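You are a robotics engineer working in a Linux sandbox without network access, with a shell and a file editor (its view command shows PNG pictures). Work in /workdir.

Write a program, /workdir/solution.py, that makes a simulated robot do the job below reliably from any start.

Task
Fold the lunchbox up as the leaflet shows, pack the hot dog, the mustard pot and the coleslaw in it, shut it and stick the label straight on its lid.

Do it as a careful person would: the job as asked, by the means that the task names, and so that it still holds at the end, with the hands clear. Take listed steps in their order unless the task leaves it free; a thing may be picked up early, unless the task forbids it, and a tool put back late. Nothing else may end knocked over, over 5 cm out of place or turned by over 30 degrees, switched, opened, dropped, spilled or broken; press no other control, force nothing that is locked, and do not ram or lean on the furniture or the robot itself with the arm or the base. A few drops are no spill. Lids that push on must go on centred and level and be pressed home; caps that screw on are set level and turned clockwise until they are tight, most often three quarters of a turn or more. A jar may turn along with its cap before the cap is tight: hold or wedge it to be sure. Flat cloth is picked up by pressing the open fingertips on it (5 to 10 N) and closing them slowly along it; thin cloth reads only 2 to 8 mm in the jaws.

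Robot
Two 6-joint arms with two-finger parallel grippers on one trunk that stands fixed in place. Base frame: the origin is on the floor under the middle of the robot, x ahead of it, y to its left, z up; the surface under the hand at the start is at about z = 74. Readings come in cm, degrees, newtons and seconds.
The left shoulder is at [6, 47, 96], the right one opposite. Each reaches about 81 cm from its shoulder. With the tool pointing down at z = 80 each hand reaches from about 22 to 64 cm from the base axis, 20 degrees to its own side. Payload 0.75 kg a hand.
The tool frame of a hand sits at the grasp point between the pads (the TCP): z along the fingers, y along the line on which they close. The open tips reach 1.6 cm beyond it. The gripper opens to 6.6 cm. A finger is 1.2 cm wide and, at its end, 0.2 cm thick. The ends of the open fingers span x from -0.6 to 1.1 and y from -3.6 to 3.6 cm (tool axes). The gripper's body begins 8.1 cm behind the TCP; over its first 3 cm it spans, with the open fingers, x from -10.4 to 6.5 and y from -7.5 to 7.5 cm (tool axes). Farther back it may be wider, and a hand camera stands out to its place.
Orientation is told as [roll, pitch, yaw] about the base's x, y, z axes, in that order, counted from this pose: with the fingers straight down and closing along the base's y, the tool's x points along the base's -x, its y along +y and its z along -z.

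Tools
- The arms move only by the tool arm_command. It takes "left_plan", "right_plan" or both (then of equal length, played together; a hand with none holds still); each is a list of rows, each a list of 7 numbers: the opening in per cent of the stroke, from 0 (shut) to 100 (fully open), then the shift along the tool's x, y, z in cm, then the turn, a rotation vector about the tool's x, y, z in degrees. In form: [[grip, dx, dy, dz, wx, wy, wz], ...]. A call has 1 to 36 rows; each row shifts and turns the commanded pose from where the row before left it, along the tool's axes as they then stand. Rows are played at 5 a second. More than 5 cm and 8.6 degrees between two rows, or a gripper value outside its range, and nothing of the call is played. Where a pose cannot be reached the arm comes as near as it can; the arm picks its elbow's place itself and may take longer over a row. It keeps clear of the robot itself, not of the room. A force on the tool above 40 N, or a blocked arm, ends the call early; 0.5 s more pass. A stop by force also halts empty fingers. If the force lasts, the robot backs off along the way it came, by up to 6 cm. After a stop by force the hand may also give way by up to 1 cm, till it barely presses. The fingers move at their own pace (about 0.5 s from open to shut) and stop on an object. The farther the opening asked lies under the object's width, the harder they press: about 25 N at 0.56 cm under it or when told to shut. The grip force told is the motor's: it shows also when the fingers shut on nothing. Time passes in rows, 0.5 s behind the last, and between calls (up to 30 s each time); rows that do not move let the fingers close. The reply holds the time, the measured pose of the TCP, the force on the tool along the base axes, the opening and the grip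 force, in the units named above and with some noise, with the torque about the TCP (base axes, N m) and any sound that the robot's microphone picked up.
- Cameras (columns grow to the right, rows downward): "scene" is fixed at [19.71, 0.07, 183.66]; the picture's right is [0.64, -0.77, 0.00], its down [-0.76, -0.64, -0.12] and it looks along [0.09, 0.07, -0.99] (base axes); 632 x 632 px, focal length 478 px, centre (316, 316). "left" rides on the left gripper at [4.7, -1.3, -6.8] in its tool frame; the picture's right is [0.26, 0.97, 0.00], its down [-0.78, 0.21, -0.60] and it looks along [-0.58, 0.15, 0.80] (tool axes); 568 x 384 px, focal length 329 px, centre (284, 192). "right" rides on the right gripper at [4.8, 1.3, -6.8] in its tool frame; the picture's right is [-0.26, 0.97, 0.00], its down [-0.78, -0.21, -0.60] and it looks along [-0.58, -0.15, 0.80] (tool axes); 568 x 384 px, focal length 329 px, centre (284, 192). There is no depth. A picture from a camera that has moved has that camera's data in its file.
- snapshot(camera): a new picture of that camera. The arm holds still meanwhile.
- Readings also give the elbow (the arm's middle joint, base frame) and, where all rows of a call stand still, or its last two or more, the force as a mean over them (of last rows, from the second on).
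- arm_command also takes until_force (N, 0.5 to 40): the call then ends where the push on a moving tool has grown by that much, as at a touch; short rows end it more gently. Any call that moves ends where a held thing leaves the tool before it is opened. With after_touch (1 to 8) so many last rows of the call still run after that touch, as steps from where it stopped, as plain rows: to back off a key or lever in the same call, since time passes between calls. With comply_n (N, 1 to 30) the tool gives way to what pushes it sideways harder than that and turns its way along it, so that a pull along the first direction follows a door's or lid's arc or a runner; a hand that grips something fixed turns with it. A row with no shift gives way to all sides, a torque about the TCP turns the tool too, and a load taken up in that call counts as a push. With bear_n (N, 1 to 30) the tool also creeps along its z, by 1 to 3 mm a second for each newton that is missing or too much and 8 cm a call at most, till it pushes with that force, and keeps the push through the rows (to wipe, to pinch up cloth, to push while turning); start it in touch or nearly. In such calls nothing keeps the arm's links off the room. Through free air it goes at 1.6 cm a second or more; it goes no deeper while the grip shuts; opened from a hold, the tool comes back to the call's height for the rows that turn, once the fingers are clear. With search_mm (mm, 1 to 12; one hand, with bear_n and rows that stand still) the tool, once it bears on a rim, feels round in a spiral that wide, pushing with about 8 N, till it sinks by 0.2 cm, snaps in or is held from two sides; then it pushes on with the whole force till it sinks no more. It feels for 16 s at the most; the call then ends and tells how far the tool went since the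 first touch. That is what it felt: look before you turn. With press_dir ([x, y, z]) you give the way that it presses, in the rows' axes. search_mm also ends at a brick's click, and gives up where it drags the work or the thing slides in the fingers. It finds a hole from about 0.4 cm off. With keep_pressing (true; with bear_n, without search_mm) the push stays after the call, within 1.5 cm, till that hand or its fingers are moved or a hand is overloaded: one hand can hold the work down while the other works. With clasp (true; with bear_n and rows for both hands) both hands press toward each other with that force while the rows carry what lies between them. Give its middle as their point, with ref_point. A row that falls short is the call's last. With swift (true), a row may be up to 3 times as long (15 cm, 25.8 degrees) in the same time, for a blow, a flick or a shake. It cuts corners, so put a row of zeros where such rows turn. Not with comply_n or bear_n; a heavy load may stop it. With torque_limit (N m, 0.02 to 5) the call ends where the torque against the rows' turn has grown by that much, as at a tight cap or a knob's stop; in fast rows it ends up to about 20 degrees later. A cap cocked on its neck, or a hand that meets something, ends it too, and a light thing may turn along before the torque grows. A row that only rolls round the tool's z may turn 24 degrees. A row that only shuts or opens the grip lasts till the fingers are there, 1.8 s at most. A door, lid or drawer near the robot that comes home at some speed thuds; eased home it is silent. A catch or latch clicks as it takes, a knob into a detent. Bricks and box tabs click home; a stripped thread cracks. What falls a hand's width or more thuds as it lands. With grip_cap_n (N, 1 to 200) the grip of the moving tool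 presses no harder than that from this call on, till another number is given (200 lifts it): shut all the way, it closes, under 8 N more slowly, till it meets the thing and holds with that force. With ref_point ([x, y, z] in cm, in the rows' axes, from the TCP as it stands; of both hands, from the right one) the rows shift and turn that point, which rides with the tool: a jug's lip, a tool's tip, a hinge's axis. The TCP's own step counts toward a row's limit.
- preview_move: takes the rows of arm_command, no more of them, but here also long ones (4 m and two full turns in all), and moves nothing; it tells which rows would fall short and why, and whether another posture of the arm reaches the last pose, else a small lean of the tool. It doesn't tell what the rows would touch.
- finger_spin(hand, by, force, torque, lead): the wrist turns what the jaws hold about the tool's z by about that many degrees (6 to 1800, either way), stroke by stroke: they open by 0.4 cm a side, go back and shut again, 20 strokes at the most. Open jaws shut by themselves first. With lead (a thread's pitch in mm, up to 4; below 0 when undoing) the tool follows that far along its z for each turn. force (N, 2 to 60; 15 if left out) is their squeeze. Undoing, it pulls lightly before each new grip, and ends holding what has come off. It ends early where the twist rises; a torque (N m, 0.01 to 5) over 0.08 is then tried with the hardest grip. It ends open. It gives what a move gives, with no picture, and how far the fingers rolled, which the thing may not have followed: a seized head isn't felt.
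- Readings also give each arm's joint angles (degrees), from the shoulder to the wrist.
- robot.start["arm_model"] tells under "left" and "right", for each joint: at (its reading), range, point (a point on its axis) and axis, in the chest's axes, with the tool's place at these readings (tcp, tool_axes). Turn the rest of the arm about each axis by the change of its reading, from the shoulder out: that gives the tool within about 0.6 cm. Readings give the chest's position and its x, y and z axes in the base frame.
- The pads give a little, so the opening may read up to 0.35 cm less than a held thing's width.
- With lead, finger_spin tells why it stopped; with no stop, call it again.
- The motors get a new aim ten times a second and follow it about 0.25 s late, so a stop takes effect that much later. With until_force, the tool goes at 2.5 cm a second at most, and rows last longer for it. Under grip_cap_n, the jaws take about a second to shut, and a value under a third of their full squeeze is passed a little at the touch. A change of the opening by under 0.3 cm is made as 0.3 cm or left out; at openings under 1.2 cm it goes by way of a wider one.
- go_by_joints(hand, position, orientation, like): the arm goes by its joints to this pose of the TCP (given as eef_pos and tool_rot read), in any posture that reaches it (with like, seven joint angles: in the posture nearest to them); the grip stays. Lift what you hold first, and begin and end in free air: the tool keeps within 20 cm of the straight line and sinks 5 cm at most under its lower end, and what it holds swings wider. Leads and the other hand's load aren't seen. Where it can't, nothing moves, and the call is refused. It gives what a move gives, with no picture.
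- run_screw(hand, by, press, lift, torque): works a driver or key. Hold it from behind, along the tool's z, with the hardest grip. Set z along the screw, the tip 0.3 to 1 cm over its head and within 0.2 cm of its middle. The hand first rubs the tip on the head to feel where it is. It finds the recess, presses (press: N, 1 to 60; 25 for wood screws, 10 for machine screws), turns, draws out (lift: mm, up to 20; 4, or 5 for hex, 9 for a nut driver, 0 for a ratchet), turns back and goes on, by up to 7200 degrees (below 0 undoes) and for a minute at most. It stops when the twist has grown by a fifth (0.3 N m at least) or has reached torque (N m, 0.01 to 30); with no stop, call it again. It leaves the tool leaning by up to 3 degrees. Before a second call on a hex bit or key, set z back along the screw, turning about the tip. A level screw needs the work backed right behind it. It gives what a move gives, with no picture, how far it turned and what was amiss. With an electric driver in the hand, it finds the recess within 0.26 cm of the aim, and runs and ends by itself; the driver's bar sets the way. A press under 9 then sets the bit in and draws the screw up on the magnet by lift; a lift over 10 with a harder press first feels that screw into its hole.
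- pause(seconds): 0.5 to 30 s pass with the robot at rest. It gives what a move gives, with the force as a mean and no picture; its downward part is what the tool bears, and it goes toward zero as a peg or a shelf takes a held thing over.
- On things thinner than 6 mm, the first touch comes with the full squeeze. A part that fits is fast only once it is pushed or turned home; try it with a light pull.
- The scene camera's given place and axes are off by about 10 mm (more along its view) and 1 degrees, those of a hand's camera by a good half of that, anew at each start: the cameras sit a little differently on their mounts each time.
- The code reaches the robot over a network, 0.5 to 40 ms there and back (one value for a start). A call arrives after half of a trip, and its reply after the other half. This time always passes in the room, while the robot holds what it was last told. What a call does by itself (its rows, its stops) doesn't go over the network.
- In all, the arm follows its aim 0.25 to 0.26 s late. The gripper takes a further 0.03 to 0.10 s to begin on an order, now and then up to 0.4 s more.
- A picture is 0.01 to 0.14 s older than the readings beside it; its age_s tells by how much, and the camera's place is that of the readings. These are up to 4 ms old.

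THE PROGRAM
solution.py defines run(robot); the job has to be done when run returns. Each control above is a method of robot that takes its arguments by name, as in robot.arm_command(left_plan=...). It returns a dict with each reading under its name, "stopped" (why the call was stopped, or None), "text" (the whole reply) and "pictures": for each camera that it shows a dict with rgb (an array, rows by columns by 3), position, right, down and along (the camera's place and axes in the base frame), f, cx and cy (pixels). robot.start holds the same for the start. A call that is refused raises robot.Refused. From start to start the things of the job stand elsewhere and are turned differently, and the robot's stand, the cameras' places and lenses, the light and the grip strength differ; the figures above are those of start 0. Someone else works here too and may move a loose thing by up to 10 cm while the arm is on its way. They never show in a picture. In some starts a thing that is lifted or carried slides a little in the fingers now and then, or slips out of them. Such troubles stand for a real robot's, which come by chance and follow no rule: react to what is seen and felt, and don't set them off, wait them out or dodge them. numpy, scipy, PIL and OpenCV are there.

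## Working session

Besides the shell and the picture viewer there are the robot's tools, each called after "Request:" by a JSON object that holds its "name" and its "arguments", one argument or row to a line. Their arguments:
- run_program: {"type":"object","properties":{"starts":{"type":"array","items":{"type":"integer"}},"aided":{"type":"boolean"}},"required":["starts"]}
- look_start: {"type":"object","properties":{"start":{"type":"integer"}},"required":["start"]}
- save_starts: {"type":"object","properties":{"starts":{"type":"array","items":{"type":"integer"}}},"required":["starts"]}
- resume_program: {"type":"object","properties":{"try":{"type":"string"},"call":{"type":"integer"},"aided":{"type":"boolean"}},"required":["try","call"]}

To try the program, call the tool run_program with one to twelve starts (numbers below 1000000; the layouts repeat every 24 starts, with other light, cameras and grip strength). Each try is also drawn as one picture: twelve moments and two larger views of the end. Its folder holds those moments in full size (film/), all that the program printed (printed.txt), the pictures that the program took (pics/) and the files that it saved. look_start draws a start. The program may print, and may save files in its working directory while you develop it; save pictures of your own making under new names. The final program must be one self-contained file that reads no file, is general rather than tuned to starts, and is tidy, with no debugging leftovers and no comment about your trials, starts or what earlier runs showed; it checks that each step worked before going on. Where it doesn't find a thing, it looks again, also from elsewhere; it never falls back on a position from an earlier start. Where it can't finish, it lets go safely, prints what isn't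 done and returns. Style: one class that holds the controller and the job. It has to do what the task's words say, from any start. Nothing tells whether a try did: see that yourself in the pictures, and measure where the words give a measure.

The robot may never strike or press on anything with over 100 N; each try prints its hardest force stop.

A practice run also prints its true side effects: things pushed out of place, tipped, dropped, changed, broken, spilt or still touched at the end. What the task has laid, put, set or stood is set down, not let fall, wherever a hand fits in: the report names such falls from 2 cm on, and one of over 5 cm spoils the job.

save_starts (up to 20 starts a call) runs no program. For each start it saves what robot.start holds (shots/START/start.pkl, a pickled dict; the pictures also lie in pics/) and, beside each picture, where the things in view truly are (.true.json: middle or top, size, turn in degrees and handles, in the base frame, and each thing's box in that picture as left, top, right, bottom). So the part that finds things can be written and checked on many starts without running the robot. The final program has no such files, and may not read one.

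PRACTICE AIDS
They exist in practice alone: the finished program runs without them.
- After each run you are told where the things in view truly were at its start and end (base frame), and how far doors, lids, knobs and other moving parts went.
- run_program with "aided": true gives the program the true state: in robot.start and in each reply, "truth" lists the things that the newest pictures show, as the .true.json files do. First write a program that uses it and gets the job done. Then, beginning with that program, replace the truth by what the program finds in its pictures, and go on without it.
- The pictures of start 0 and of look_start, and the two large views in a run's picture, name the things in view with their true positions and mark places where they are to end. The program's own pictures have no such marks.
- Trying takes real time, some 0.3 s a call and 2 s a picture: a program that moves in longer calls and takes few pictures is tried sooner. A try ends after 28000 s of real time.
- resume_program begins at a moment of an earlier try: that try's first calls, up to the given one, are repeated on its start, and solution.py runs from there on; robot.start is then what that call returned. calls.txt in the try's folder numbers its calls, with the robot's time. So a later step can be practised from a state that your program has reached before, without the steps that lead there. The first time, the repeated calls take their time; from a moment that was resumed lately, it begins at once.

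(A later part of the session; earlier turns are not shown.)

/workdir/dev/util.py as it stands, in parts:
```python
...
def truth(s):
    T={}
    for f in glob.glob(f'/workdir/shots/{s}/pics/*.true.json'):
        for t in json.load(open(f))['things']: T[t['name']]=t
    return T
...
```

```bash
cd /workdir; cat src/p4.py
```

```text
    # ---- Poses at the box

    def spot(self, x, y, z=0.0):
        return to_world(self.box, [x, y, z])

    def toward(self, x, y, z=0.0):
        return rot_z(self.box[2]) @ [x, y, z]

    def facing(self, azimuth, tilt, roll=0):
        return aim(self.box[2] + azimuth, tilt, roll)

    def inward(self, hand, x, y, z, tilt=0, turn=0, roll=90, lean=0, gap=0.0, place=None):
        """A hand that points at the box from its own side; y counts outward to that side."""
        place, side = self.box if place is None else place, SIDE[hand]
        R = rot_z(place[2]) @ rot_y(lean) @ aim(-side * (90 + turn), tilt, -side * roll)
        return pose_at(to_world(place, [x, side * y, z]), R, gap)

    def pin(self, hand, pose, force):
        """Hold the card down with the shut fingertips."""
        self.travel({hand: raised(pose, 1.5)})
        self.go(hand, pose, pressed(pose, force))

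    def pinch(self, hand, what):
        if not .1 < self.grip(hand, 0) < .7:
            raise RuntimeError(f'the fingers did not get hold of the {what}')

    def feeder_edge(self):
        """How far to the left the label's feeder reaches."""
        return to_world(self.label, lattice((-3.3, 8.6), (6,), (0,)))[:, 1].max()

    # ---- Handling food

    def food_grips(self, name, tilts):
        """Open poses around a piece of food, each with its clearance."""
        block, others = food_block(name, self.food[name]), self.surroundings(name, 'table')
        for yaw in self.food[name][2] + np.arange(0, 360, 180 if name == 'hot dog' else 15):
            for tilt in tilts:
                R = aim(yaw, tilt)
                pose = pose_at(np.r_[block.centre[:2] + R[:2, 2], TABLE + 1], R, STROKE)
                yield pose, tilt, min(1.5, *(self.room('left', raised(pose, z), others) for z in (0, 8)))

    def pick(self, name, plan):
        """Look at the food closely, let `plan` choose the grip, take it and lift it. Gives the grip."""
        self.travel({'left': self.lookout('left', to_world(self.food[name], 3 * UP), -20, 8, 17)})
        grip = None
        for _ in range(4):
            place = self.find_food([self.look('left')], name, self.food[name], 3, 18)
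            if place is None:
                self.seek_food(name)
                grip = None
            elif grip is not None and norm(place[:2] - self.food[name][:2]) < .7:
                break
            else:
                self.food[name] = place
                grip = plan()
                self.travel({'left': raised(grip, 7)})
        else:
            raise RuntimeError(f'the {name} does not stay in one place')
        self.go('left', grip, speed=8, grip_cap_n=200)
        self.go('left', shifted(grip, gap=0), dwell=6, grip_cap_n=5)
        self.carried = 'left', grip
        self.carry(name, raised(grip, 1.2))
        return grip

    def carry(self, name, *way, speed=9):
        self.go('left', *(shifted(pose, gap=0) for pose in way), speed=speed)
        if abs(self.measured('left').gap - FOOD[name][1] + .4) > 1:
            self.carried = None
            raise RuntimeError(f'the {name} is not in the fingers')

    def set_down(self, name, pose):
        self.carry(name, raised(pose, 1), raised(pose, -.1), speed=6)
        self.go('left', pose, dwell=3)
        self.carried = None

    def parking(self, name, blocked):
        """The best grip, release pose and place for putting food beyond the working area, or None."""
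        origin, others = self.food[name], self.surroundings(name, 'table')
        yaw = 180 * round(origin[2] / 180) if name == 'hot dog' else origin[2]
        places = [place for place in lattice(np.arange(24, 60, 2), (45, 47, 49), (yaw,))
                  if block_rim(food_block(name, place))[:, 0].min() > 21
                  and self.clearance(block_rim(food_block(name, place)), others + blocked) > 2.8]
        grips, options = [grip for grip in self.food_grips(name, (0, -14, 14, -26, 26)) if grip[2] > .3], []
        for place in sorted(places, key=lambda place: norm(place[:2] - origin[:2]))[:6]:
            for grip, tilt, room in grips:
                release = pose_at(to_world(place, to_local(origin, grip.p)), rot_z(yaw - origin[2]) @ grip.R, STROKE)
                room = min(room, *(self.room('left', raised(release, z), others) for z in (0, 8)))
                if room > .3:
                    roll = max(abs(self.solve('left', pose)[5]) for pose in (grip, release))
                    options.append((room - .02 * abs(tilt) - .003 * roll - .02 * norm(place[:2] - origin[:2]),
                                    grip, release, place))
        return max(options, key=lambda option: option[0])[1:] if options else None

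    def food_in_the_way(self):
        names = [name for name, place in self.food.items() if block_rim(food_block(name, place))[:, 1].min() < 40.5]
        return sorted(names, key=lambda name: (name != 'hot dog', -self.food[name][1]))

    def put_aside(self, name, blocked):
        def plan():
            choice[:] = self.parking(name, blocked) or ()
            if not choice:
                raise RuntimeError(f'there is no room to put the {name} aside')
            return choice[0]

        choice = []
        grip = self.pick(name, plan)
        _, release, place = choice
        self.carry(name, raised(grip, 4.4), raised(release, 4.4))
        self.set_down(name, release)
        self.food[name] = place
        self.go('left', raised(release, 6), grip_cap_n=200)

    # ---- Making room

    def lay_out(self):
        """Put the food aside and slide the blank square in front of the robot."""
        self.seek_label()
        self.survey(target=(8, 0, 0))
        self.seek_food(*FOOD)
        for _ in FOOD:
            blocked = [block for place in np.linspace(self.box, BLANK_PLACE, 3) for block in self.card_blocks(place)]
            name = next((name for name in self.food_in_the_way() if self.parking(name, blocked)), None)
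            if name:
                self.put_aside(name, blocked)
        if not self.blank_in_place():
            self.slide_blank()
            self.survey(target=(8, 0, 0))
            self.seek_food(*FOOD)
        if self.blank_in_place() and not self.food_in_the_way():
            self.done.add('laid out')

    def blank_in_place(self):
        return (abs(self.box - BLANK_PLACE) < [.8, 1.2, 3]).all()

    def slide_blank(self):
        def stroke(hand, x, y, tilt, roll):
            R = aim(-65 * SIDE[hand], tilt, -SIDE[hand] * roll)
            return [pose_at(to_world(place, [x, SIDE[hand] * y, 0]), R) for place in places]

        def merit(hand, option):
            room = min(self.room(hand, raised(pose, z), blocks) for pose in stroke(hand, *option)[::2] for z in (0, 4))
            return min(room, 2.5) - .03 * abs(option[1] - 13) - .02 * abs(option[0]) - .02 * option[2]

        places, blocks = np.linspace(self.box, BLANK_PLACE, 7), self.surroundings('table')
        spots = (0, 12), (4, 12), (4, 15), (4, 20), (-3, 20), (4, 7), (10, 8), (16, 7)
        options = [(*spot, tilt, roll) for spot in spots for tilt in (10, 22, 34) for roll in (60, 110)]
        ways = {hand: stroke(hand, *max(options, key=partial(merit, hand))) for hand in HANDS}
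        self.travel({hand: raised(way[0], 2) for hand, way in ways.items()})
        self.move({hand: way[:1] + [pressed(pose, 3) for pose in way] for hand, way in ways.items()}, speed=5, dwell=1)
        self.move({hand: [raised(way[-1], 4)] for hand, way in ways.items()})

    # ---- Front and back walls

    def pry(self, hand, hinge, azimuth, length, R, start, end, force):
        """Catch a panel's free edge with one fingertip and lift it about its hinge."""
        def at(radius, z, gap=3.8, push=0.0):
            return pose_at(self.spot(*hinge, z) - radius * inward, R, gap, finger, push * inward)

        inward = self.toward(cos(azimuth), sin(azimuth))
        finger = -np.sign(R[:, 1] @ inward)
        radius, z = length * cos(start) + .8, max(-.2, length * sin(start) - 1.5)
        self.travel({hand: at(radius, z + 3.5, STROKE)})
        self.go(hand, at(radius, z + 1, STROKE), at(radius, z, STROKE), speed=8)
        z = max(z, z + self.measured(hand).p[2] - self.goal[hand].p[2] + .15)
        arc = [at(length * cos(angle) - .2, z + length * (sin(angle) - sin(start)),
                  push=force * np.interp(angle, [20, 60], [1, .2])) for angle in np.linspace(start, end, 6)]
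        self.go(hand, *[shifted(self.goal[hand], gap=3.8)] * 3, *arc, speed=5)

    def at_wing(self, back, wing=0.0, depth=1.3, gap=0.0, floor=0.0, place=None):
        """The left hand on the left wing, which serves as a handle for the lid and the back wall."""
        place = self.box if place is None else place
        R, shift = panel_frames({'floor': floor, 'back': back, 'left wing': wing})['left wing']
        point = R @ [20 + .21 * depth, 9.2 + depth, -.25 * (gap > 0)] + shift
        return pose_at(to_world(place, point), rot_z(place[2]) @ R @ aim(-102, 90, 90), gap, -1 * (gap > 0))

    def lift_wing(self):
        """Pry the left wing off the table, far enough for a finger to get under it."""
        self.pin('right', self.inward('right', 20, 5, .25, 28, -15), 20)
        for _ in range(5):
            angle = max(self.angles['left wing'], 0)
            self.pry('left', (20, 9.2), -90, 5.35, self.facing(-90, 7, -90), angle, 45 + .8 * angle, 7)
            self.go('left', shifted(self.goal['left'], self.toward(0, 2.2, .5), STROKE), speed=8)
            self.go('left', shifted(self.goal['left'], self.toward(-7, 0, 1)), dwell=1)
            self.fit_box([self.look('left'), self.look('scene')], {'left wing': (-1, 60)}, 1, 4)
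            if self.angles['left wing'] > 15:
                return self.go('right', raised(self.goal['right'], 0), pressed(self.goal['right'], 12))
        raise RuntimeError('the wing does not come off the table')

    def take_wing(self):
        def under(y, z):
            return pose_at(to_world(self.box, R @ [21, y, z] + shift), self.at_wing(back, bend).R, 4, -1)

        back = max(0, self.angles['back'] + .55 * self.angles['lid'])
        if back < 8 and self.angles['left wing'] < 15:
            self.lift_wing()
        else:
            self.pin('right', self.inward('right', -3, 9, .25, 45, -10), 15)
        bend, low = max(self.angles['left wing'], np.interp(back, [0, 50, 90], [40, 15, 0])), -ramp(back, 2, 10)
        R, shift = panel_frames({'back': back})['lid']
        self.travel({'left': under(16.5, 4 + 5 * low)})
        self.go('left', under(15.5, low), under(13.2, low), self.at_wing(back, bend, 3.8, 4),
                self.at_wing(back, bend, gap=3), self.at_wing(back, bend, gap=1.3), self.at_wing(back, bend), speed=5)
        self.pinch('left', 'wing')
        return back

    def fold_back(self):
        """Stand the back wall up and set its crease, and break the front wall's crease."""
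        needs_setting, needs_breaking = self.angles['back'] < 68, self.angles['front'] < 12
        back = self.take_wing()
        self.unsure.update({'back': (-1, 120), 'lid': (-30, 30), 'left wing': (-30, 60), 'right wing': (-45, 30)})
        pin = self.inward('right', -3, 9, .25, 45, -10)
        self.go('right', raised(self.goal['right'], 0), raised(self.goal['right'], 1.5), raised(pin, 1.5), pin,
                pressed(pin, 15))
        self.go('left', *(self.at_wing(angle, np.interp(angle, [0, 50, 90], [40, 15, 0]))
                          for angle in np.linspace(back, 90, 10)[1:]), *map(self.at_wing, (75, 60, 50)))
        places = np.linspace(self.box, WALL_PLACE, 6)
        self.move({'left': [self.at_wing(50, place=place) for place in places],
                   'right': [pressed(self.inward('right', -3, 9, .25, 45, -10, place=place), 10) for place in places]},
                  speed=6)
        self.box = WALL_PLACE
        self.angles.update({'back': 48, 'lid': 3, 'left wing': 3})
        self.fit_box([self.look('right'), self.look('scene')], {})
        if needs_setting:
            self.set_back_crease()
        else:
            self.go('left', *(self.at_wing(angle, -3) for angle in (60, 70, 80)))
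            self.go('right', raised(self.goal['right'], 0), self.inward('right', -3, 21, 4, 45, -10))
        self.angles.update({'back': 80, 'lid': 0, 'left wing': 0})
        self.grip('right', STROKE)
        self.fit_box([self.look('right'), self.look('scene')], {})
        if needs_breaking:
            self.break_front_crease()
        self.go('left', shifted(self.at_wing(80), gap=5), shifted(self.at_wing(80, depth=9), gap=5), speed=8)
        self.doubt('left back ear', 'right back ear')
        self.survey()

    def set_back_crease(self):
        """Card keeps about six tenths of a fold, so lay the wall far over and hold it there."""
        def behind(angle, y, off):
            return self.inward('right', 6.4 + 5 * cos(angle) + off * sin(angle), y,
                               .15 + 5 * sin(angle) - off * cos(angle), 45, 25, 110)

        pin = self.goal['right']
        self.move({'left': [self.at_wing(angle, -3) for angle in range(60, 131, 10)], 'right': [pressed(pin, 16)]})
        self.go('right', raised(pin, 0), raised(pin, 1), self.inward('right', -3, 19, 2.5, 45, -10))
        self.move({'left': [self.at_wing(140, -3)], 'right': [behind(140, 19, 3), behind(140, 6, 3), behind(140, 6, .4)]})
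        self.move({'left': [self.at_wing(149, -3)], 'right': [pressed(behind(149, 6, .4), 10)]}, speed=3)
        self.call('pause', seconds=9)
        self.go('right', behind(149, 6, 3), behind(140, 19, 3), self.inward('right', -3, 19, 8, 45, -10))
        self.go('left', *(self.at_wing(angle, -3) for angle in range(140, 79, -10)))

    def break_front_crease(self):
        """Hold the front wall flat on the table and tip the rest of the blank up over it."""
        pin = self.inward('right', -8.5, 0, .25, 16, -45, 110)
        self.pin('right', pin, 18)
        self.expect('front', 22, -1, 60)
        self.go('left', *(self.at_wing(80, -3, floor=angle) for angle in (10, 20, 30, 40, 52)), speed=8, dwell=5)
        self.go('left', self.at_wing(80, -3, floor=28))
        self.go('right', pin, shifted(pin, [0, -3, 5]))
        self.go('left', self.at_wing(80, -3, floor=14), self.at_wing(80, -3), speed=8)

    def fold_front(self):
        """Lift the front wall with a fingertip, lay it far over and hold it there."""
        def arc(angle, force=0):
            point = self.spot(-6.4 - 5 * cos(angle) - .2 * sin(angle), -5, .15 + 5 * sin(angle) - .2 * cos(angle))
            R = self.facing(0, np.interp(angle, [75, 140], [10, 25]), -90)
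            return pose_at(point, R, 3.8, -np.sign(R[:, 1] @ self.toward(1, 0)),
                           force * self.toward(sin(angle), 0, cos(angle)))

        self.pin('right', self.inward('right', 2, 11.3, .25, 42, -10), 26)
        start = self.angles['front']
        if start < 50:
            self.pry('left', (-6.4, -5), 0, 6.3, self.facing(0, 10, -90), start, 60, 6)
        else:
            self.travel({'left': raised(arc(start - 20), 4)})
            self.go('left', arc(start - 20))
        self.expect('front', 88, 10, 130)
        for hand in HANDS:
            self.expect(f'{hand} front ear', -15, -50, 20)
        self.go('left', *(arc(angle, 4) for angle in range(75, 136, 15)), arc(149, 12), speed=5)
        self.call('pause', seconds=9)
        self.go('left', *map(arc, (130, 110, 95, 75)), raised(arc(75), 4), speed=6)
        self.go('right', raised(self.goal['right'], 0), raised(self.goal['right'], 1.5))
        self.survey()

    # ---- Holding the box by its front wall

    def holds(self, hand):
        return self.hold is not None and self.hold.hand == hand

    def handle(self, lift=0.0, gap=0.0):
        hand, place = self.hold.hand, self.hold.place
        if 'right side' in self.done:
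            return self.inward(hand, -6.4, 5.3, 5.1 + lift, 44, roll=0, gap=gap, place=place)
        return self.inward(hand, -6.4, 4, 4 + lift, 25, roll=0, gap=gap, place=place)

    def hold_box(self, hand, place):
        """Take the box by its front wall, put it in place, and let the other hand see where it stands."""
        if not self.holds(hand):
            self.release_box()
            lean = 5 * cos(self.angles['front'])
            self.hold = SimpleNamespace(hand=hand, place=self.box)
            self.travel({hand: shifted(self.handle(5, 5), self.toward(-lean, 0))})
            self.go(hand, shifted(self.handle(1, 5), self.toward(-lean, 0)), self.handle(0, 5), speed=8)
            self.pinch(hand, 'front wall')
            self.angles['front'] = 90
        self.shift_box(place)
        self.survey()
        if (abs(self.box - place) > [1, 1, 3]).any():
            self.shift_box(place)
            self.survey()

    def shift_box(self, place):
        hand, lifted = self.hold.hand, self.handle(1.5)
        if (abs(self.box - place) > [.5, .5, 1.5]).any():
            self.hold.place, self.box = self.hold.place + place - self.box, np.array(place, float)
            self.go(hand, lifted, self.handle(1.5), self.handle(), speed=6)

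    def release_box(self):
        if self.hold:
            self.go(self.hold.hand, self.handle(), *[self.handle(0, 4)] * 3, self.handle(6, 4))
            self.hold = None

    # ---- Ears and side walls

    def side_place(self, hand):
        """Where the box has to stand for a hand to work low at its side."""
        if hand == 'left':
            return np.array([39, max(4, self.feeder_edge() + 25.5), 0])
        return np.array([38, np.clip(self.feeder_edge() + 40, 12, 21), 0])

    def fold_ears(self, hand):
        def at(wall, angle):
            lean = 90 if wall == 'front' else np.interp(angle, [30, 140], [90, 78])
            lean = self.angles[wall] - 4 if angle < -30 else lean
            R, shift = panel_frames({wall: lean, f'left {wall} ear': angle})[f'left {wall} ear']
            return self.inward(hand, *(R @ [9.6 if wall == 'back' else -9.6, 14.4, -.5] + shift), 52, -10)

        self.hold_box(OTHER[hand], self.side_place(hand))
        self.go(OTHER[hand], pressed(self.handle(), 15))
        for wall in ('back', 'front'):
            ear = f'{hand} {wall} ear'
            if self.angles[ear] < 70:
                first = self.angles[ear] - 25
                self.travel({hand: shifted(at(wall, first), self.toward(0, 4 * SIDE[hand]))})
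                self.expect(ear, 84, -30, 130)
                self.go(hand, at(wall, first))
                self.go(hand, *(at(wall, angle) for angle in np.linspace(first, 150, 13)), speed=6, dwell=15)
                self.go(hand, *(at(wall, angle) for angle in (120, 90, 60)), self.inward(hand, 0, 18.5, 4, 52, -10),
                        speed=10)
        self.doubt('back', 'lid', f'{hand} wing')
        self.survey()

    def at_side(self, hand, y, z, tilt, gap, finger):
        """The outer (1) or the inner (-1) fingertip at a point across the side wall."""
        pose = self.inward(hand, -1, y, z, tilt, lean=np.interp(tilt, [25, 50], [-18, 0]))
        return pose_at(pose.p, pose.R, gap, SIDE[hand] * finger)

    def raise_side(self, hand):
        """Lift the box, lower its side onto a finger, and turn the side up with that finger."""
        def arc(angle, radius):
            return self.at_side(hand, 10.32 + radius * cos(angle) + .2 * sin(angle),
                                .15 + radius * sin(angle) - .2 * cos(angle), 50, STROKE, 1)

        self.go(OTHER[hand], self.handle(3.5), speed=6)
        self.travel({hand: self.at_side(hand, 25.5, 7, 45, STROKE, 1)})
        self.go(hand, *(self.at_side(hand, y, 1, 45, STROKE, 1) for y in (25.5, 22)), speed=8)
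        self.expect(f'{hand} outer', 43, -1, 90)
        self.move({OTHER[hand]: [self.handle(), pressed(self.handle(), 20)], hand: [arc(10, 11.8)]}, speed=4)
        self.go(hand, *(arc(angle, np.interp(angle, [40, 90], [11.8, 10.5])) for angle in range(20, 91, 10)),
                speed=8, dwell=8)
        self.go(hand, arc(70, 11), arc(45, 12), arc(40, 15.5))

    def straighten_back(self, hand):
        """Push the back wall upright, so that its ear stands low enough for the side to roll over it."""
        def at(angle, y):
            return self.inward(hand, 6.9 + 5 * cos(angle), y, 5 * sin(angle), 55, 25, 110)

        self.travel({hand: at(45, 18)})
        self.go(hand, at(45, 8.3))
        self.go(hand, at(70, 8.3), at(96, 8.3), speed=5, dwell=5)
        self.go(hand, at(60, 8.3), at(60, 18))
        self.expect('back', 86, 60, 100)

    def roll_side(self, hand):
        """Fold the side over the ears, squeeze it low down and draw its tabs into their slots."""
        def rising(angle):
            return self.at_side(hand, 10.32 + 10 * cos(angle) + .2 * sin(angle),
                                .15 + 10 * sin(angle) - .2 * cos(angle), 58, 4.6, -1)

        def over(angle):
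            y = 10.32 - 3.7 * sin(angle) + .2 * cos(angle)
            tilt = min(58, np.degrees(np.arccos((10.55 - y) / 4.8)))
            return self.at_side(hand, y, WALL + 3.7 * cos(angle) + .2 * sin(angle), tilt, 4.6, -1)

        def down(angle):
            radius, tilt = np.interp(angle, [30, 90], [3, 4.2]), np.interp(angle, [0, 30, 60], [35, 28, 10])
            y = 9.62 - radius * cos(angle) - .2 * sin(angle)
            return self.at_side(hand, y, WALL - radius * sin(angle) + .2 * cos(angle), tilt,
                                (10.55 - y) / cos(tilt) - .2, -1)

        def astride(z, gap, tilt=0):
            return self.at_side(hand, 10.55, z, tilt, gap, 1)

        first = self.angles[f'{hand} outer'] - 8
        self.travel({hand: shifted(rising(first), self.toward(0, 4.5 * SIDE[hand], 2))})
        self.go(hand, rising(first))
        self.go(hand, *map(rising, np.linspace(first, 90, 6)[1:]), speed=8)
        if self.box[1] > 12.5:
            shift = np.array([0, 12 - self.box[1], 0])
            self.box, self.hold.place = self.box + shift, self.hold.place + shift
            self.go(OTHER[hand], raised(self.goal[OTHER[hand]], .3))
            self.move({hand: [rising(90)], OTHER[hand]: [self.handle(.3), pressed(self.handle(), 20)]}, speed=5)
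        for part, angle in (('outer', 90), ('top', 82), ('inner', 97)):
            self.expect(f'{hand} {part}', angle, 0, 100)
        self.clicks = 0
        self.go(hand, *map(over, range(15, 91, 15)), speed=5)
        self.go(hand, *map(down, (15, 30, 45)), astride(2.4, 3.3, 3), astride(.8, 3.3), speed=4)
        self.go(hand, shifted(astride(1, .9, 5), gap=0), speed=2, dwell=3)
        self.go(hand, pressed(shifted(astride(.5, .9), gap=0), 18), dwell=3, grip_cap_n=8)
        self.go(hand, *[shifted(astride(.6, .9), gap=3)] * 2, raised(astride(.9, .9), 8, 3), speed=8, grip_cap_n=200)

    def fold_side(self, hand):
        self.hold_box(OTHER[hand], self.side_place(hand))
        if self.angles[f'{hand} outer'] < 28:
            self.raise_side(hand)
        self.go(OTHER[hand], pressed(self.handle(), 20))
        if self.angles['back'] < 85:
            self.straighten_back(hand)
        self.roll_side(hand)
        if self.clicks >= 2:
            self.done.add(f'{hand} side')
            for name in ('front', 'back', f'{hand} front ear', f'{hand} back ear'):
                self.angles[name] = 90
            self.unsure = {}
        self.doubt('lid', f'{hand} wing')
        self.survey()
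```

```bash
cd /workdir; cat src/p5.py; cat dev/lab.py dev/util.py dev/dry.py
```

```text
    # ---- Packing

    def packed(self, name):
        rim = to_local(self.box, block_rim(food_block(name, self.food[name])))
        return (abs(rim[:, :2]) < [6.9, 10]).all()

    def pack(self, name):
        def plan():
            grips = [(room - .003 * abs(self.solve('left', pose)[5] + 45), pose)
                     for pose, _, room in self.food_grips(name, (tilt,)) if room > 0]
            if not grips:
                raise RuntimeError(f'there is no room to take the {name}')
            return max(grips, key=lambda grip: grip[0])[1]

        x, y, azimuth, tilt = PACKING[name]
        if name == 'hot dog':
            self.hold_box('right', PACKING_PLACE)
            self.go('right', pressed(self.handle(), 10))
        else:
            self.release_box()
            self.survey()
        self.seek_food(name)
        R = self.facing(azimuth, tilt)
        if not self.packed(name):
            grip = self.pick(name, plan)
            release = pose_at(self.spot(x, y, 1.3) + R[:, 2] * [1, 1, 0], R, min(STROKE, FOOD[name][1] + .8))
            beside = pose_at(self.spot(-3, 25, 5.4), R)
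            self.carry(name, raised(grip, 4.4), *self.sweep('left', raised(grip, 4.4), beside), raised(beside, 3.2),
                       shifted(release, self.toward(-2.5, 0, 7.3)), raised(release, 7), speed=12)
            self.set_down(name, release)
            self.go('left', raised(release, 3.7), speed=6, grip_cap_n=200)
            self.food[name] = np.r_[self.spot(x, y)[:2], self.box[2] + azimuth]
        if name == 'hot dog':
            self.push_hot_dog(R)
        self.go('left', pose_at(self.spot(-3, y, 10), R, self.goal['left'].gap))
        self.survey('left')
        self.travel({'left': self.lookout('left', self.spot(0, 0, 3), self.box[2] - 30, 15, 18)})
        place = self.find_food([self.look('left')], name, np.r_[self.box[:2], self.box[2] + 90], 9, 27, .3)
        if place is None:
            raise RuntimeError(f'the {name} is not in the box')
        del self.food[name]
        self.done.add(name)

    def push_hot_dog(self, R):
        """The hand has no room next to the lid, so a finger slides the hot dog to the back wall."""
        def at(x, z, lean=0):
            return pose_at(self.spot(x, 0, z), rot_z(self.box[2]) @ rot_y(-lean) @ rot_z(-self.box[2]) @ R)

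        self.go('left', at(-.5, 5), at(-.5, 5), at(-4, 5), at(-4, 1.8), at(-2, 1.8, 3), at(.55, 1.8, 9), at(-.7, 1.8, 5),
                speed=5)

    # ---- The lid

    def fold_wing(self, hand):
        """Turn a wing in with one finger and squeeze it against the lid to set its crease."""
        def at(angle):
            radius = np.interp(angle, [40, 110], [4.4, 3.8])
            give = np.interp(angle, [-30, 10, 55, 110, 150], [0, 1.8, 1.8, 0, -.6])
            x = WALL - give - radius * sin(angle) + .25 * cos(angle)
            pose = self.inward(hand, x, 9.2 + radius * cos(angle) + .25 * sin(angle), 11.5, 70,
                               np.interp(angle, [20, 90], [22, 0]), 0)
            return pose_at(pose.p, pose.R, 5.5 if angle < 100 else 6.6 - give - x,
                           -np.sign(pose.R[:, 1] @ self.toward(1, 0)))

        self.hold_box(OTHER[hand], LID_PLACE)
        outward = self.toward(0, 8 * SIDE[hand])
        self.travel({hand: shifted(at(-35), outward)})
        self.expect(f'{hand} wing', 94, -30, 130)
        self.go(hand, at(-35))
        self.go(hand, *map(at, range(-15, 136, 15)), at(158), speed=5, dwell=2)
        self.call('pause', seconds=8)
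        self.go(hand, at(135), at(110), at(80), shifted(at(80), outward), speed=8)
        self.doubt('lid', 'flap')
        self.survey()

    @staticmethod
    def on_flap(lid, flap, radius, off=0.0):
        """x and z of a point at a radius from the tuck flap's crease and some way off its outer face."""
        return (WALL - LID * sin(lid) - radius * sin(lid + flap) + off * cos(lid + flap),
                WALL + LID * cos(lid) + radius * cos(lid + flap) + off * sin(lid + flap))

    def fold_flap(self):
        def at(lid, flap, gap=0.0, radius=1.4):
            x, z = self.on_flap(lid, flap, radius)
            return self.inward('left', x, 4, z, 22, roll=0, lean=-lid - flap, gap=gap)

        self.hold_box('right', LID_PLACE)
        lid, flap = self.angles['lid'], self.angles['flap']
        self.travel({'left': at(lid, flap, STROKE, 7.5)})
        self.go('left', at(lid, flap, STROKE))
        self.pinch('left', 'tuck flap')
        self.expect('lid', 5, -30, 45)
        self.expect('flap', 54, -20, 100)
        self.go('left', *(at(np.interp(share, [0, .4], [lid, -5]), flap + share * (110 - flap))
                          for share in np.linspace(0, 1, 12)[1:]), dwell=5)
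        self.go('left', at(5, 80), at(15, 55))
        self.go('left', at(8, 56), at(8, 56, 4), at(8, 56, 4), at(8, 56, 4, 8), speed=8)
        self.survey()

    def shut_lid(self):
        """Ride the flap's crease with a finger on either side, and steer the flap behind the front wall."""
        def astride(x, z, lean, gap, finger, force):
            pose = self.inward('left', x, -1.5, z, 13, roll=0, lean=lean)
            return pose_at(pose.p, pose.R, gap, finger * np.sign(pose.R[:, 1] @ self.toward(1, 0)), -force * UP)

        def by_flap(lid, flap, force=0, gap=6.2, off=.25):
            x, z = self.on_flap(lid, flap, 4, off)
            depth = .15 - (x - WALL) * cos(lid) - (z - WALL) * sin(lid)
            lean = np.degrees(np.arccos(np.clip(depth / gap, -1, 1))) - lid
            return astride(x, z, min(np.interp(lid, [0, 30], [-10, 0]), lean), gap, -1, force)

        def by_lid(lid, lean, radius):
            return astride(WALL - radius * sin(lid), WALL + .25 + radius * cos(lid), lean, STROKE, 1, 5)

        def backstop(x, y):
            return self.inward('right', x, y, 4.5, 55, 25, 110)

        self.release_box()
        self.survey()
        lid, flap = self.angles['lid'], self.angles['flap']
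        self.travel({'left': by_flap(lid, flap - 4, off=2), 'right': backstop(9, 15)})
        self.go('right', backstop(8.5, 7), backstop(7.1, 6))
        self.expect('lid', 90, -10, 95)
        self.expect('flap', 89, -20, 120)
        self.go('left', by_flap(lid, flap + 6), by_flap(max(lid, .6 * lid + 9), 92, 4), by_flap(max(lid, 25), 102, 4),
                speed=5)
        for angle, fold in ((36, 110), (48, 114), (60, 116), (68, 114)):
            self.trim('left')
            self.go('left', by_flap(angle, fold, 5, 4.9), speed=4)
        self.trim('left')
        self.go('left', by_lid(71, -22, 8.2), speed=3, dwell=2)
        self.go('left', by_lid(80, -8, 8.2), by_lid(90, 0, 9), speed=2, dwell=5)
        self.bias['left'] = np.zeros(6)
        self.move({'left': [raised(self.goal['left'], 6)], 'right': [backstop(9, 8), backstop(9, 15)]})
        self.survey()
        if self.angles['lid'] > 86:
            self.done.add('shut')

    # ---- The label

    def take_label(self):
        """Scoop the overhanging end up with one finger, pinch it and peel the label off its feeder."""
        def at(tilt, bend, gap=5.0, back=0.0):
            R = aim(self.label[2], tilt, -90)
            edge = to_world(self.label, [-2.9 - 2.8 * cos(bend) - back, 0, LABEL_HEIGHT + 2.8 * sin(bend)])
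            return pose_at(edge + 1.3 * R[:, 2], R, gap, -np.sign(R[2, 1]))

        self.seek_label()
        self.travel({'right': self.lookout('right', to_world(self.label, LABEL_HEIGHT * UP), self.label[2], 8, 21)})
        place = self.find_label([self.look('right')], self.label, 2, 8)
        if place is None:
            raise RuntimeError('the label is not where it was seen')
        self.label, blocks = place, self.surroundings('label', 'feeder')
        tilt = next((tilt for tilt in (40, 35, 30, 25) if self.room('right', at(tilt, 0, back=.5), blocks) > .4), 20)
        self.travel({'right': raised(at(tilt, 0, back=.5), 4)})
        self.go('right', at(tilt, 0, back=.5), speed=6)
        self.go('right', *(at(tilt, bend) for bend in np.linspace(0, 90 - tilt, 5)),
                *(at(tilt, 90 - tilt, gap) for gap in (4, 3, 2, 1, 0, 0, 0)), speed=2)
        self.go('right', shifted(self.goal['right'], rot_z(self.label[2]) @ [5.6, 0, 10.7]), speed=4)

    def stick_label(self):
        """Land the label's far end on the lid, lay the rest down after it, and press it on all along."""
        def laying(angle, gap=0.0):
            R = self.facing(0, 42, -90)
            point = self.spot(5.9 - 9.65 * cos(angle), LABEL_Y, 6.4 + 9.65 * sin(angle))
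            return pose_at(point, R, gap, -np.sign(R[2, 1]))

        def dab(x):
            return self.inward('left', x, LABEL_Y, 6.3, lean=-8, gap=3.5)

        self.take_label()
        self.survey('left')
        self.go('right', *self.sweep('right', self.goal['right'], raised(laying(59), 5)), raised(laying(59), 2), speed=16)
        self.go('right', laying(59), speed=3, dwell=2)
        self.go('right', *map(laying, (50, 41, 32, 24, 16, 10)), speed=4)
        self.pin('left', dab(4.2), 8)
        self.go('right', *(laying(10, gap) for gap in (1, 2, 2, 2)))
        self.go('right', *(shifted(laying(10, 2), self.toward(x, 0, z)) for x, z in ((-1.5, -.4), (-3, 1.2))), speed=2)
        self.go('right', raised(self.goal['right'], 6))
        self.travel({'right': self.parked('right')})
        self.done.add('label laid')
        self.go('left', *(pose for x in np.linspace(5.2, -4.8, 11) for pose in (
            raised(dab(x + .5), .9), raised(dab(x), .5), dab(x), *[pressed(dab(x), 6)] * 2, raised(dab(x), .6))))
        self.go('left', raised(self.goal['left'], 5))
        place = self.find_label(self.survey(), np.r_[self.spot(.2, LABEL_Y)[:2], self.box[2]], 5, 24, WALL)
        if place is None:
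            raise RuntimeError('the label is not on the lid')
        self.done.add('labelled')

    # ---- The whole job

    def next_step(self):
        """The first thing that is not yet as it should be, and the step that sees to it."""
        angles, done = self.angles, self.done
        begun = any(angles[f'{hand} back ear'] > 45 for hand in HANDS)
        steps = [('find the blank', 'calibrated' in done, self.calibrate),
                 ('make room', 'laid out' in done, self.lay_out),
                 ('raise the back wall', begun or angles['back'] >= 68 and angles['front'] >= 12, self.fold_back),
                 ('raise the front wall', begun or angles['front'] >= 70, self.fold_front)]
        steps += [(f'fold the {hand} ears', min(angles[f'{hand} front ear'], angles[f'{hand} back ear']) >= 70,
                   partial(self.fold_ears, hand)) for hand in ('right', 'left')]
        steps += [(f'lock the {hand} side', f'{hand} side' in done, partial(self.fold_side, hand)) for hand in HANDS]
        steps += [(f'pack the {name}', name in done, partial(self.pack, name)) for name in FOOD]
        if 'shut' not in done:
            steps += [(f'fold the {hand} wing', angles[f'{hand} wing'] >= 85, partial(self.fold_wing, hand))
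                      for hand in ('right', 'left')]
            steps += [('fold the tuck flap', angles['flap'] >= 35, self.fold_flap), ('shut the lid', False, self.shut_lid)]
        steps.append(('stick the label on', 'labelled' in done, self.stick_label))
        return [(what, step) for what, finished, step in steps if not finished]

    def let_go(self):
        """Put down what is carried, open the fingers and draw both hands back."""
        self.hold, self.bias = None, {hand: np.zeros(6) for hand in HANDS}
        if self.carried:
            hand, pose = self.carried
            self.carried = None
            self.go(hand, raised(self.goal[hand], max(0, pose.p[2] + 8 - self.goal[hand].p[2])), raised(pose, 8, 0),
                    raised(pose, 0, 0), pose, dwell=3)
        for hand in HANDS:
            if .1 < self.measured(hand).gap < 3:
                self.grip(hand, 3, grip_cap_n=200)
        self.travel({hand: self.parked(hand) for hand in HANDS})

    def attempt(self, what, step):
        self.tries[what] += 1
        try:
            if 'upset' in self.done:
                self.let_go()
                if 'calibrated' in self.done:
                    self.survey()
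                self.done.remove('upset')
            step()
        except (RuntimeError, ValueError) as trouble:
            print(f'While trying to {what}: {trouble}')
            self.done.add('upset')

    def work(self):
        steps = self.next_step()
        while steps and self.tries[steps[0][0]] < 5:
            self.attempt(*steps[0])
            steps = self.next_step()
        self.done.discard('upset')
        self.attempt('let go', self.let_go)
        print('Not done: ' + ', '.join(what for what, _ in steps) if steps else 'The lunchbox is packed and labelled.')


def run(robot):
    LunchboxPacker(robot).work()
import sys,os,traceback
from util import *
from core import *
AB={'front wall':'F','back wall':'B','lid':'Lid','tuck flap':'T'}
for n,k in(('left','l'),('right','r')):
    AB.update({f'{n} front ear':k+'FE',f'{n} back ear':k+'BE',f'{n} outer wall':k+'O',f'{n} wall top':k+'T',f'{n} inner wall':k+'I',f'{n} lid wing':k+'W'})
class Lab:
    """dev mixin: logs, state for resume"""
    def setup(s,resume=None):
        s.n=0;s.T={};s.shots=[];s.states={};s.motion=pickle.dumps({})
        if resume:
            st=pickle.load(open(f'/workdir/runs/{resume[0]}/states.pkl','rb'))
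            s.__dict__.update(pickle.loads(st[resume[1]]));s.n=resume[1]
            s.states={k:v for k,v in st.items() if k<resume[1]}
        else: s.T={t['name']:t for t in s.robot.start.get('truth',[])}
    def keep(s):
        s.states[s.n]=pickle.dumps({k:({a:b for a,b in v.items() if a!='pictures'} if k=='last' else v) for k,v in {**s.__dict__,**pickle.loads(s.motion)}.items() if k not in('robot','shots','states')})
    def call(s,name,**kw):
        s.keep()
        r=super().call(name,**kw);s.n+=1;s.motion=pickle.dumps({k:getattr(s,k) for k in('cmd','lead','want','goal')})
        if name in('arm_command',):
            o=f'[{s.n}] {r["clock"]}'
            for h in HANDS:
                if h+'_plan' in kw:
                    P=s.pose(h);A=Rz(getattr(s,'box',[0,0,0])[2]);fm=lambda v,k:' '.join(f'{x:.{k}f}' for x in v);o+=f' {h[0].upper()}({fm((P.p-s.W(0,0))@A,1)}) e({fm((P.p-s.goal[h].p)@A*10,0)}) F({fm(r[h+"_force"],0)}) g{P.gap:.1f}'
            print(o)
            for l in r['text'].split('\n'):
                if l and not l.startswith(('left_','right_','clock','chest')) and 'allow a turn' not in l and 'stops so far' not in l: print('   !!',l)
        return r
    def see(s,tag='',cams=('scene','left','right')):
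        seen={}
        for c in cams:
            r=s.call('snapshot',camera=c);im=r['pictures'][c]['rgb']
            if c=='scene':
                u=proj(r['pictures'][c],s.W(3,0,3));w=int(r['pictures'][c]['f']*30/np.linalg.norm(r['pictures'][c]['position']-s.W(3,0,3)))
                im=cv2.resize(cv2.getRectSubPix(im,(2*w,2*w),tuple(map(float,u))),(384,384),interpolation=cv2.INTER_CUBIC)
            else: im=im[::-1,::-1]
            im=np.ascontiguousarray(im);cv2.putText(im,f'{s.n} {c[0]} {tag}',(4,18),0,.6,(0,255,0),2);s.shots.append(im)
            seen.update({t['name']:t for t in r.get('truth',[])})
        for w in('back','front'):
            if f'lunchbox {w} wall' not in seen:
                for n in HANDS:
                    e=seen.get(f'lunchbox {n} {w} ear')
                    if e: print(f'  ({w}~{np.degrees(np.arctan2(abs(e["axis"][2]),SIDE[n]*(np.array(e["axis"])@Rz(s.box[2]))[0])):.0f})',end='');break
        s.T.update(seen);b=seen.get('lunchbox')
        print(f'  SEE[{s.n}] {tag}:','%.1f %.1f %.1f y%d t%d'%(*b['centre'],b['yaw']+90,b['tilt']) if b else '',' '.join(f"{v}={seen['lunchbox '+k]['now']:.3g}" for k,v in AB.items() if 'lunchbox '+k in seen and abs(seen['lunchbox '+k]['now']-getattr(s,'told',{}).get(k,0))>1.5));s.told={**getattr(s,'told',{}),**{k:seen['lunchbox '+k]['now'] for k in AB if 'lunchbox '+k in seen and abs(seen['lunchbox '+k]['now']-getattr(s,'told',{}).get(k,0))>1.5}}
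        return seen
    def finish(s):
        s.keep();pickle.dump(s.states,open('states.pkl','wb'))
        save('see',np.zeros((8,8,3)))
        if s.shots:
            rows=[[]]
            for im in s.shots:
                if sum(i.shape[1] for i in rows[-1])+im.shape[1]>1920: rows.append([])
                rows[-1].append(im)
            M=grid([np.hstack(r) for r in rows],1);Image.fromarray(M).save('see.png')
            sc=min(1,(.9e6/M.shape[0]/M.shape[1])**.5);save('see',cv2.resize(M,None,fx=sc,fy=sc,interpolation=cv2.INTER_AREA))
def lab(cls,robot,fn,resume=None):
    sys.stdout=open('out.txt','w',buffering=1)
    s=cls(robot);s.setup(resume)
    try: fn(s)
    except Exception as e: print('File "',[f'{os.path.basename(f.filename)}:{f.lineno}' for f in traceback.extract_tb(e.__traceback__)][1:],repr(e)[:300])
    s.finish();print('calls',s.n);sys.stdout.close();sys.stdout=sys.__stdout__
    os.system('cp out.txt /workdir/v/out.txt')
class Dev(Lab,Core): pass
from job import *
class Dev(Lab,Job):
    dry=False
    def survey(s,cams=('scene','left','right')):
        n=len(s.shots);s.truebox('survey',cams);s.shots=s.shots[:n+1]
        s.ang={v:s.T.get('lunchbox '+k,{'now':0.})['now'] for k,v in AB.items()}
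    def play(s,tracks,**kw):
        if getattr(s,'dry',0) or 1:
            n=max(map(len,tracks.values()));worst={};Rm=room(s.T);Rm.update({n:cub(*[(-a/2,a/2) for a in b.size])@Rz(b.yaw).T+b.c for n,b in getattr(s,'food',{}).items()})
            for i in list(range(0,n,3))+[n-1]:
                H={h:hand_world(h,tracks[h][min(i,len(tracks[h])-1)] if h in tracks else s.goal[h]) for h in HANDS}
                for h in tracks:
                    for d,a,b in nearest(H[h],Rm,1):
                        if not(a[0]=='f' and b in FOOD and np.linalg.norm(Rm[b].mean(0)[:2]-s.goal[h].p[:2])<1.5): worst[h,a,b]=min(d,worst.get((h,a,b),9))
                    if hasattr(s,'ang'):
                        for d,a,b in nearest({k:v for k,v in H[h].items() if k[0]!='f'},box_world(s.box,s.ang),.6): worst[h,a,b]=min(d,worst.get((h,a,b),9))
                    for a,V in H[h].items():
                        if a[0]!='f' and V[:,2].min()<TABLE+1: worst[h,a,'table']=min(round(V[:,2].min()-TABLE,1),worst.get((h,a,'table'),9))
                for d,a,b in nearest(H['left'],H['right'],1.5): worst['L-R',a,b]=min(d,worst.get(('L-R',a,b),9))
            if worst: print(f'  CLEAR[{s.n+1}]',' '.join(f"{'/'.join(k)}={v}" for k,v in worst.items()))
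        super().play(tracks,**kw)
    def draw(s,ang=None,views=((0,25),(-90,20),(0,89))):
        G=[(box_world(s.box,ang or s.ang),(215,170,110)),(hand_world('left',s.goal['left']),(110,130,200)),(hand_world('right',s.goal['right']),(110,190,130)),(room(s.T),(170,150,170))]
        s.shots+=[render(G,az,el,s.W(3,0,6),52,384) for az,el in views]
    def zoom(s,tag,h):
        seen=s.see(tag,[h]);im=s.shots.pop();u=int(284-SIDE[h]*(12+s.goal[h].gap*16.5))
        im=cv2.resize(im[150:310,u-80:u+80],(384,384),interpolation=cv2.INTER_CUBIC);cv2.putText(im,f'{s.n} {tag}',(4,18),0,.6,(0,255,0),2);s.shots.append(im);return seen
    def begin(s):
        """calibration (cached per start) and true places"""
        key=str(np.round(s.robot.start['pictures']['scene']['position'],1));f='/workdir/dev/calcache.pkl';C=pickle.load(open(f,'rb')) if os.path.exists(f) else {}
        tb=boxpose(s.T)
        if key in C or getattr(s,'dry',0):
            s.box=tb.copy();s.__dict__.update(C.get(key,{}));s.sync('left',s.park('left'));s.sync('right',s.park('right'))
        else:
            s.calibrate();C[key]={k:getattr(s,k) for k in('off','mount','box','scene')};pickle.dump(C,open(f,'wb'))
        s.see('start',['scene']);s.shots.pop();s.shift=s.box-boxpose(s.T);s.truefood()
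    def truefood(s):
        s.food={n:food_block(n,*(s.T[n]['centre'][:2]+s.shift[:2]),s.T[n]['yaw'],s.T[n]['centre'][2]-TABLE-FOOD[n][2]/2) for n in FOOD}
    def truebox(s,tag='',cams=['scene']):
        T=s.see(tag,cams)
        if getattr(s,'dry',0): return
        M={'lunchbox':0,'lunchbox back wall':6.4,'lunchbox front wall':-6.4,'lunchbox left outer wall':10.32j,'lunchbox right outer wall':-10.32j}
        a=np.array([M[n] for n in M if n in T]);b=np.array([complex(*T[n].get('pivot',T[n]['centre'])[:2]) for n in M if n in T])
        r=np.sum((b-b.mean())*np.conj(a-a.mean()));r/=abs(r);c=b.mean()-r*a.mean();new=np.array([c.real,c.imag,np.degrees(np.angle(r))])+s.shift
        print('  box',new,'moved',new-s.box);s.box=new
import json,pickle,glob,cv2
import numpy as np
from PIL import Image
np.set_printoptions(precision=2,suppress=True,linewidth=200)
def loadpic(path):
    path=path[:-4] if path.endswith('.png') else path
    d=json.load(open(path+'.json')); d={k:(np.array(v) if isinstance(v,list) else v) for k,v in d.items()}
    d['rgb']=np.array(Image.open(path+'.png').convert('RGB')); return d
def truth(s):
    T={}
    for f in glob.glob(f'/workdir/shots/{s}/pics/*.true.json'):
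        for t in json.load(open(f))['things']: T[t['name']]=t
    return T
def start(s): return pickle.load(open(f'/workdir/shots/{s}/start.pkl','rb'))
def proj(p,X):
    d=np.asarray(X,float)-p['position']; z=d@p['along']
    return np.stack([p['cx']+p['f']*(d@p['right'])/z,p['cy']+p['f']*(d@p['down'])/z],-1)
def save(name,img): Image.fromarray(np.clip(img,0,255).astype(np.uint8)).save('/workdir/v/'+name+'.png')
def grid(imgs,cols):
    h=max(i.shape[0] for i in imgs);w=max(i.shape[1] for i in imgs)
    M=np.zeros((h*((len(imgs)+cols-1)//cols),w*cols,3),np.uint8)
    for k,i in enumerate(imgs): M[(k//cols)*h:(k//cols)*h+i.shape[0],(k%cols)*w:(k%cols)*w+i.shape[1]]=i
    return M
def boxpose(T):
    """x,y,yaw(deg) of the blank from truth"""
    M={'lunchbox':(0,0),'lunchbox back wall':(9.55,0),'lunchbox front wall':(-9.55,0),'lunchbox lid':(18.96,0)}
    for n,s in(('left',1),('right',-1)):
        M[f'lunchbox {n} outer wall']=(0,13.5*s);M[f'lunchbox {n} wall top']=(0,16.98*s);M[f'lunchbox {n} inner wall']=(0,20.42*s)
        M[f'lunchbox {n} back ear']=(9.42,12.86*s);M[f'lunchbox {n} front ear']=(-9.42,12.86*s);M[f'lunchbox {n} lid wing']=(19.07,11.56*s)
    a=np.array([complex(*M[n]) for n in M if n in T]);b=np.array([complex(*T[n]['centre'][:2]) for n in M if n in T])
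    r=np.sum((b-b.mean())*np.conj(a-a.mean()));r/=abs(r);c=b.mean()-r*a.mean()
    return np.array([c.real,c.imag,np.degrees(np.angle(r))])
def rectify(p,pose,xr=(34,-16),yr=(27,-27),res=.05,z=74.25,gridstep=0):
    xs=np.arange(xr[0],xr[1],-res);ys=np.arange(yr[0],yr[1],-res)
    X,Y=np.meshgrid(xs,ys,indexing='ij');c,s=np.cos(np.radians(pose[2])),np.sin(np.radians(pose[2]))
    uv=proj(p,np.stack([pose[0]+c*X-s*Y,pose[1]+s*X+c*Y,X*0+z],-1)).astype(np.float32)-.5
    im=cv2.remap(p['rgb'],uv[...,0],uv[...,1],cv2.INTER_CUBIC)
    if gridstep:
        for x in range(-100,100,gridstep):
            for y in range(-100,100,gridstep): cv2.circle(im,(round((yr[0]-y)/res),round((xr[0]-x)/res)),2 if x%10==0 and y%10==0 else 1,(0,0,255),-1)
    return im
"""kinematic dry run of solution.py: python3 dry.py START"""
import sys,os,importlib.util
sys.path.insert(0,'/workdir/dev')
from lab import *
import lab as L
class Fake:
    class Refused(Exception): pass
    def __init__(s,n):
        s.start=start(n);s.start['truth']=list(truth(n).values());s.job=None;s.t=0
    def rep(s):
        j=s.job;r=dict(s.start);r['text']='';r['clock']=round(s.t,1)
        for h in HANDS:
            a=j.want[h];p,R=fk(h,a);q=a*[-1,1,1,-1,1,-1] if h=='left' else a
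            r[h+'_eef_pos']=p;r[h+'_tool_rot']=torpy(R);r[h+'_joint angles']=np.insert(q,2,0);r[h+'_finger_gap']=j.goal[h].gap
        return r
    def arm_command(s,**kw):
        for h in HANDS:
            for row in kw.get(h+'_plan',[]):
                assert np.linalg.norm(row[1:4])<=5 and np.linalg.norm(row[4:])<=8.6,(h,row)
        s.t+=.5+.2*len(kw.get('left_plan') or kw['right_plan']);return s.rep()
    def go_by_joints(s,**kw): return s.rep()
    def pause(s,**kw): return s.rep()
    def snapshot(s,camera): return {'pictures':{camera:s.start['pictures'][camera]},'truth':s.start['truth'],'text':'','stopped':None}
old=Lab.setup
def setup(s,resume=None): s.robot.job=s;old(s,resume);s.dry=True
Lab.setup=setup

os.makedirs('/tmp/dry',exist_ok=True);os.chdir('/tmp/dry')
sp=importlib.util.spec_from_file_location('sol','/workdir/solution.py');m=importlib.util.module_from_spec(sp);sp.loader.exec_module(m)
f=Fake(int(sys.argv[1]));m.run(f)
o=open('out.txt').read();print('\n'.join(l for l in o.split('\n') if 'CLEAR' in l));print(o[o.index('File "'):] if 'File "' in o else f'dry ok, {f.t:.0f} s, '+o.split('\n')[-2])
```

```bash
cd /workdir; ls runs | tail -5; ls -la runs/081_start5 | head -30; cat runs/081_start5/printed.txt | head; tail -3 runs/081_start5/calls.txt | cut -c1-300; ls runs/081_start5/pics | head; du -sh runs; df -h /workdir | tail -1; nproc; free -g; python3 -c "
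import sys; sys.path.insert(0,'dev')
from util import *
T=truth(5)
for k,v in T.items(): print(k,v)
" | cut -c1-420
```

```text
077_start5
078_start5
079_start5
080_start5
081_start5
total 9032
drwxr-xr-x  4 agent agent    4096 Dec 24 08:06 .
drwxr-xr-x 83 agent agent    4096 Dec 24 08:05 ..
-rw-r--r--  1 agent agent    9844 Jan  1  1970 calls.txt
drwxr-xr-x  2 agent agent    4096 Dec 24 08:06 film
-rw-r--r--  1 agent agent  761022 Jan  1  1970 film.png
-rw-r--r--  1 agent agent    1743 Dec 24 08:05 out.txt
drwxr-xr-x  2 agent agent    4096 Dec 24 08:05 pics
-rw-r--r--  1 agent agent       0 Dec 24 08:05 printed.txt
-rw-r--r--  1 agent agent 2113885 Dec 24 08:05 see.png
-rw-r--r--  1 agent agent    1158 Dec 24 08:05 solution.py
-rw-r--r--  1 agent agent 6328569 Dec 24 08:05 states.pkl
437 730.8 s arm_command
438 730.8 s snapshot
439 730.9 s snapshot
488_right.json
488_right.png
496_left.json
496_left.png
498_left.json
498_left.png
500_left.json
500_left.png
502_left.json
502_left.png
869M	runs
/dev/vda        252G  3.1G   79G   4% /
2
               total        used        free      shared  buff/cache   available
Mem:               3           0           3           0           0           3
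Swap:              0           0           0
lunchbox {'name': 'lunchbox', 'centre': [28.4, 3.4, 74.1], 'size': [20.6, 12.8, 0.3], 'yaw': -85.0, 'tilt': 0, 'foot_top_z': [74.0, 74.3]}
hot dog {'name': 'hot dog', 'centre': [28.0, 33.9, 75.8], 'size': [16.6, 5.4, 3.6], 'yaw': -180.0, 'tilt': 0, 'foot_top_z': [74.0, 77.6]}
lunchbox inside {'name': 'lunchbox inside', 'top': [28.8, 3.4, 74.3], 'size': [16.2, 10.1], 'yaw': -85.0}
mustard pot {'name': 'mustard pot', 'centre': [44.0, 47.1, 75.3], 'size': [4.4, 4.4, 2.7], 'yaw': 131.0, 'tilt': 0, 'foot_top_z': [74.0, 76.7], 'box': [335, 63, 376, 106]}
coleslaw {'name': 'coleslaw', 'centre': [42.8, 35.3, 75.7], 'size': [5.6, 5.6, 3.4], 'yaw': 57.0, 'tilt': 0, 'foot_top_z': [74.0, 77.4], 'box': [221, 16, 278, 78]}
label {'name': 'label', 'centre': [31.0, -33.8, 81.5], 'size': [7.6, 11.4, 0.0], 'yaw': -111.0, 'tilt': 0, 'foot_top_z': [81.4, 81.6]}
lunchbox right outer wall {'name': 'lunchbox right outer wall', 'centre': [29.6, -10.1, 74.1], 'moves': 'turns', 'axis': [-1.0, -0.09, 0.0], 'pivot': [29.3, -6.9, 74.1], 'now': 0.0, 'shut_open': [90.0, 0.0]}
lunchbox front wall {'name': 'lunchbox front wall', 'centre': [18.9, 2.6, 74.1], 'moves': 'turns', 'axis': [-0.09, 1.0, 0.0], 'pivot': [22.0, 2.8, 74.1], 'now': 0.0, 'shut_open': [90.0, 0.0]}
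lunchbox back wall {'name': 'lunchbox back wall', 'centre': [37.9, 4.2, 74.1], 'moves': 'turns', 'axis': [0.09, -1.0, 0.0], 'pivot': [34.8, 3.9, 74.1], 'now': -0.0, 'shut_open': [90.0, 0.0]}
lunchbox right wall top {'name': 'lunchbox right wall top', 'centre': [29.9, -13.5, 74.1], 'moves': 'turns', 'axis': [-1.0, -0.09, 0.0], 'pivot': [29.9, -13.2, 74.1], 'now': 0.0, 'shut_open': [90.0, 0.0]}
lunchbox right front ear {'name': 'lunchbox right front ear', 'centre': [20.1, -10.2, 74.1], 'handles': [[20.7, -12.5, 74.1]], 'moves': 'turns', 'axis': [-1.0, -0.09, 0.0], 'pivot': [19.7, -7.4, 74.1], 'now': -0.0, 'shut_open': [90.0, 0.0]}
lunchbox right back ear {'name': 'lunchbox right back ear', 'centre': [38.9, -8.6, 74.1], 'handles': [[38.7, -11.0, 74.1]], 'moves': 'turns', 'axis': [-1.0, -0.09, 0.0], 'pivot': [38.9, -5.7, 74.1], 'now': 0.0, 'shut_open': [90.0, 0.0]}
lunchbox left inner wall {'name': 'lunchbox left inner wall', 'centre': [26.6, 23.7, 74.1], 'handles': [[26.4, 26.0, 74.1]], 'moves': 'turns', 'axis': [1.0, 0.09, 0.0], 'pivot': [26.9, 20.6, 74.1], 'now': 0.0, 'shut_open': [90.0, 0.0]}
lunchbox right inner wall {'name': 'lunchbox right inner wall', 'centre': [30.2, -16.9, 74.1], 'handles': [[30.4, -19.3, 74.1]], 'moves': 'turns', 'axis': [-1.0, -0.09, 0.0], 'pivot': [29.9, -13.9, 74.1], 'now': 0.0, 'shut_open': [90.0, 0.0]}
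lunchbox left back ear {'name': 'lunchbox left back ear', 'centre': [36.7, 17.0, 74.1], 'handles': [[36.1, 19.3, 74.1]], 'moves': 'turns', 'axis': [1.0, 0.09, 0.0], 'pivot': [37.1, 14.2, 74.1], 'now': 0.0, 'shut_open': [90.0, 0.0]}
lunchbox left wall top {'name': 'lunchbox left wall top', 'centre': [26.9, 20.3, 74.1], 'moves': 'turns', 'axis': [1.0, 0.09, 0.0], 'pivot': [27.0, 20.0, 74.1], 'now': 0.0, 'shut_open': [90.0, 0.0]}
```

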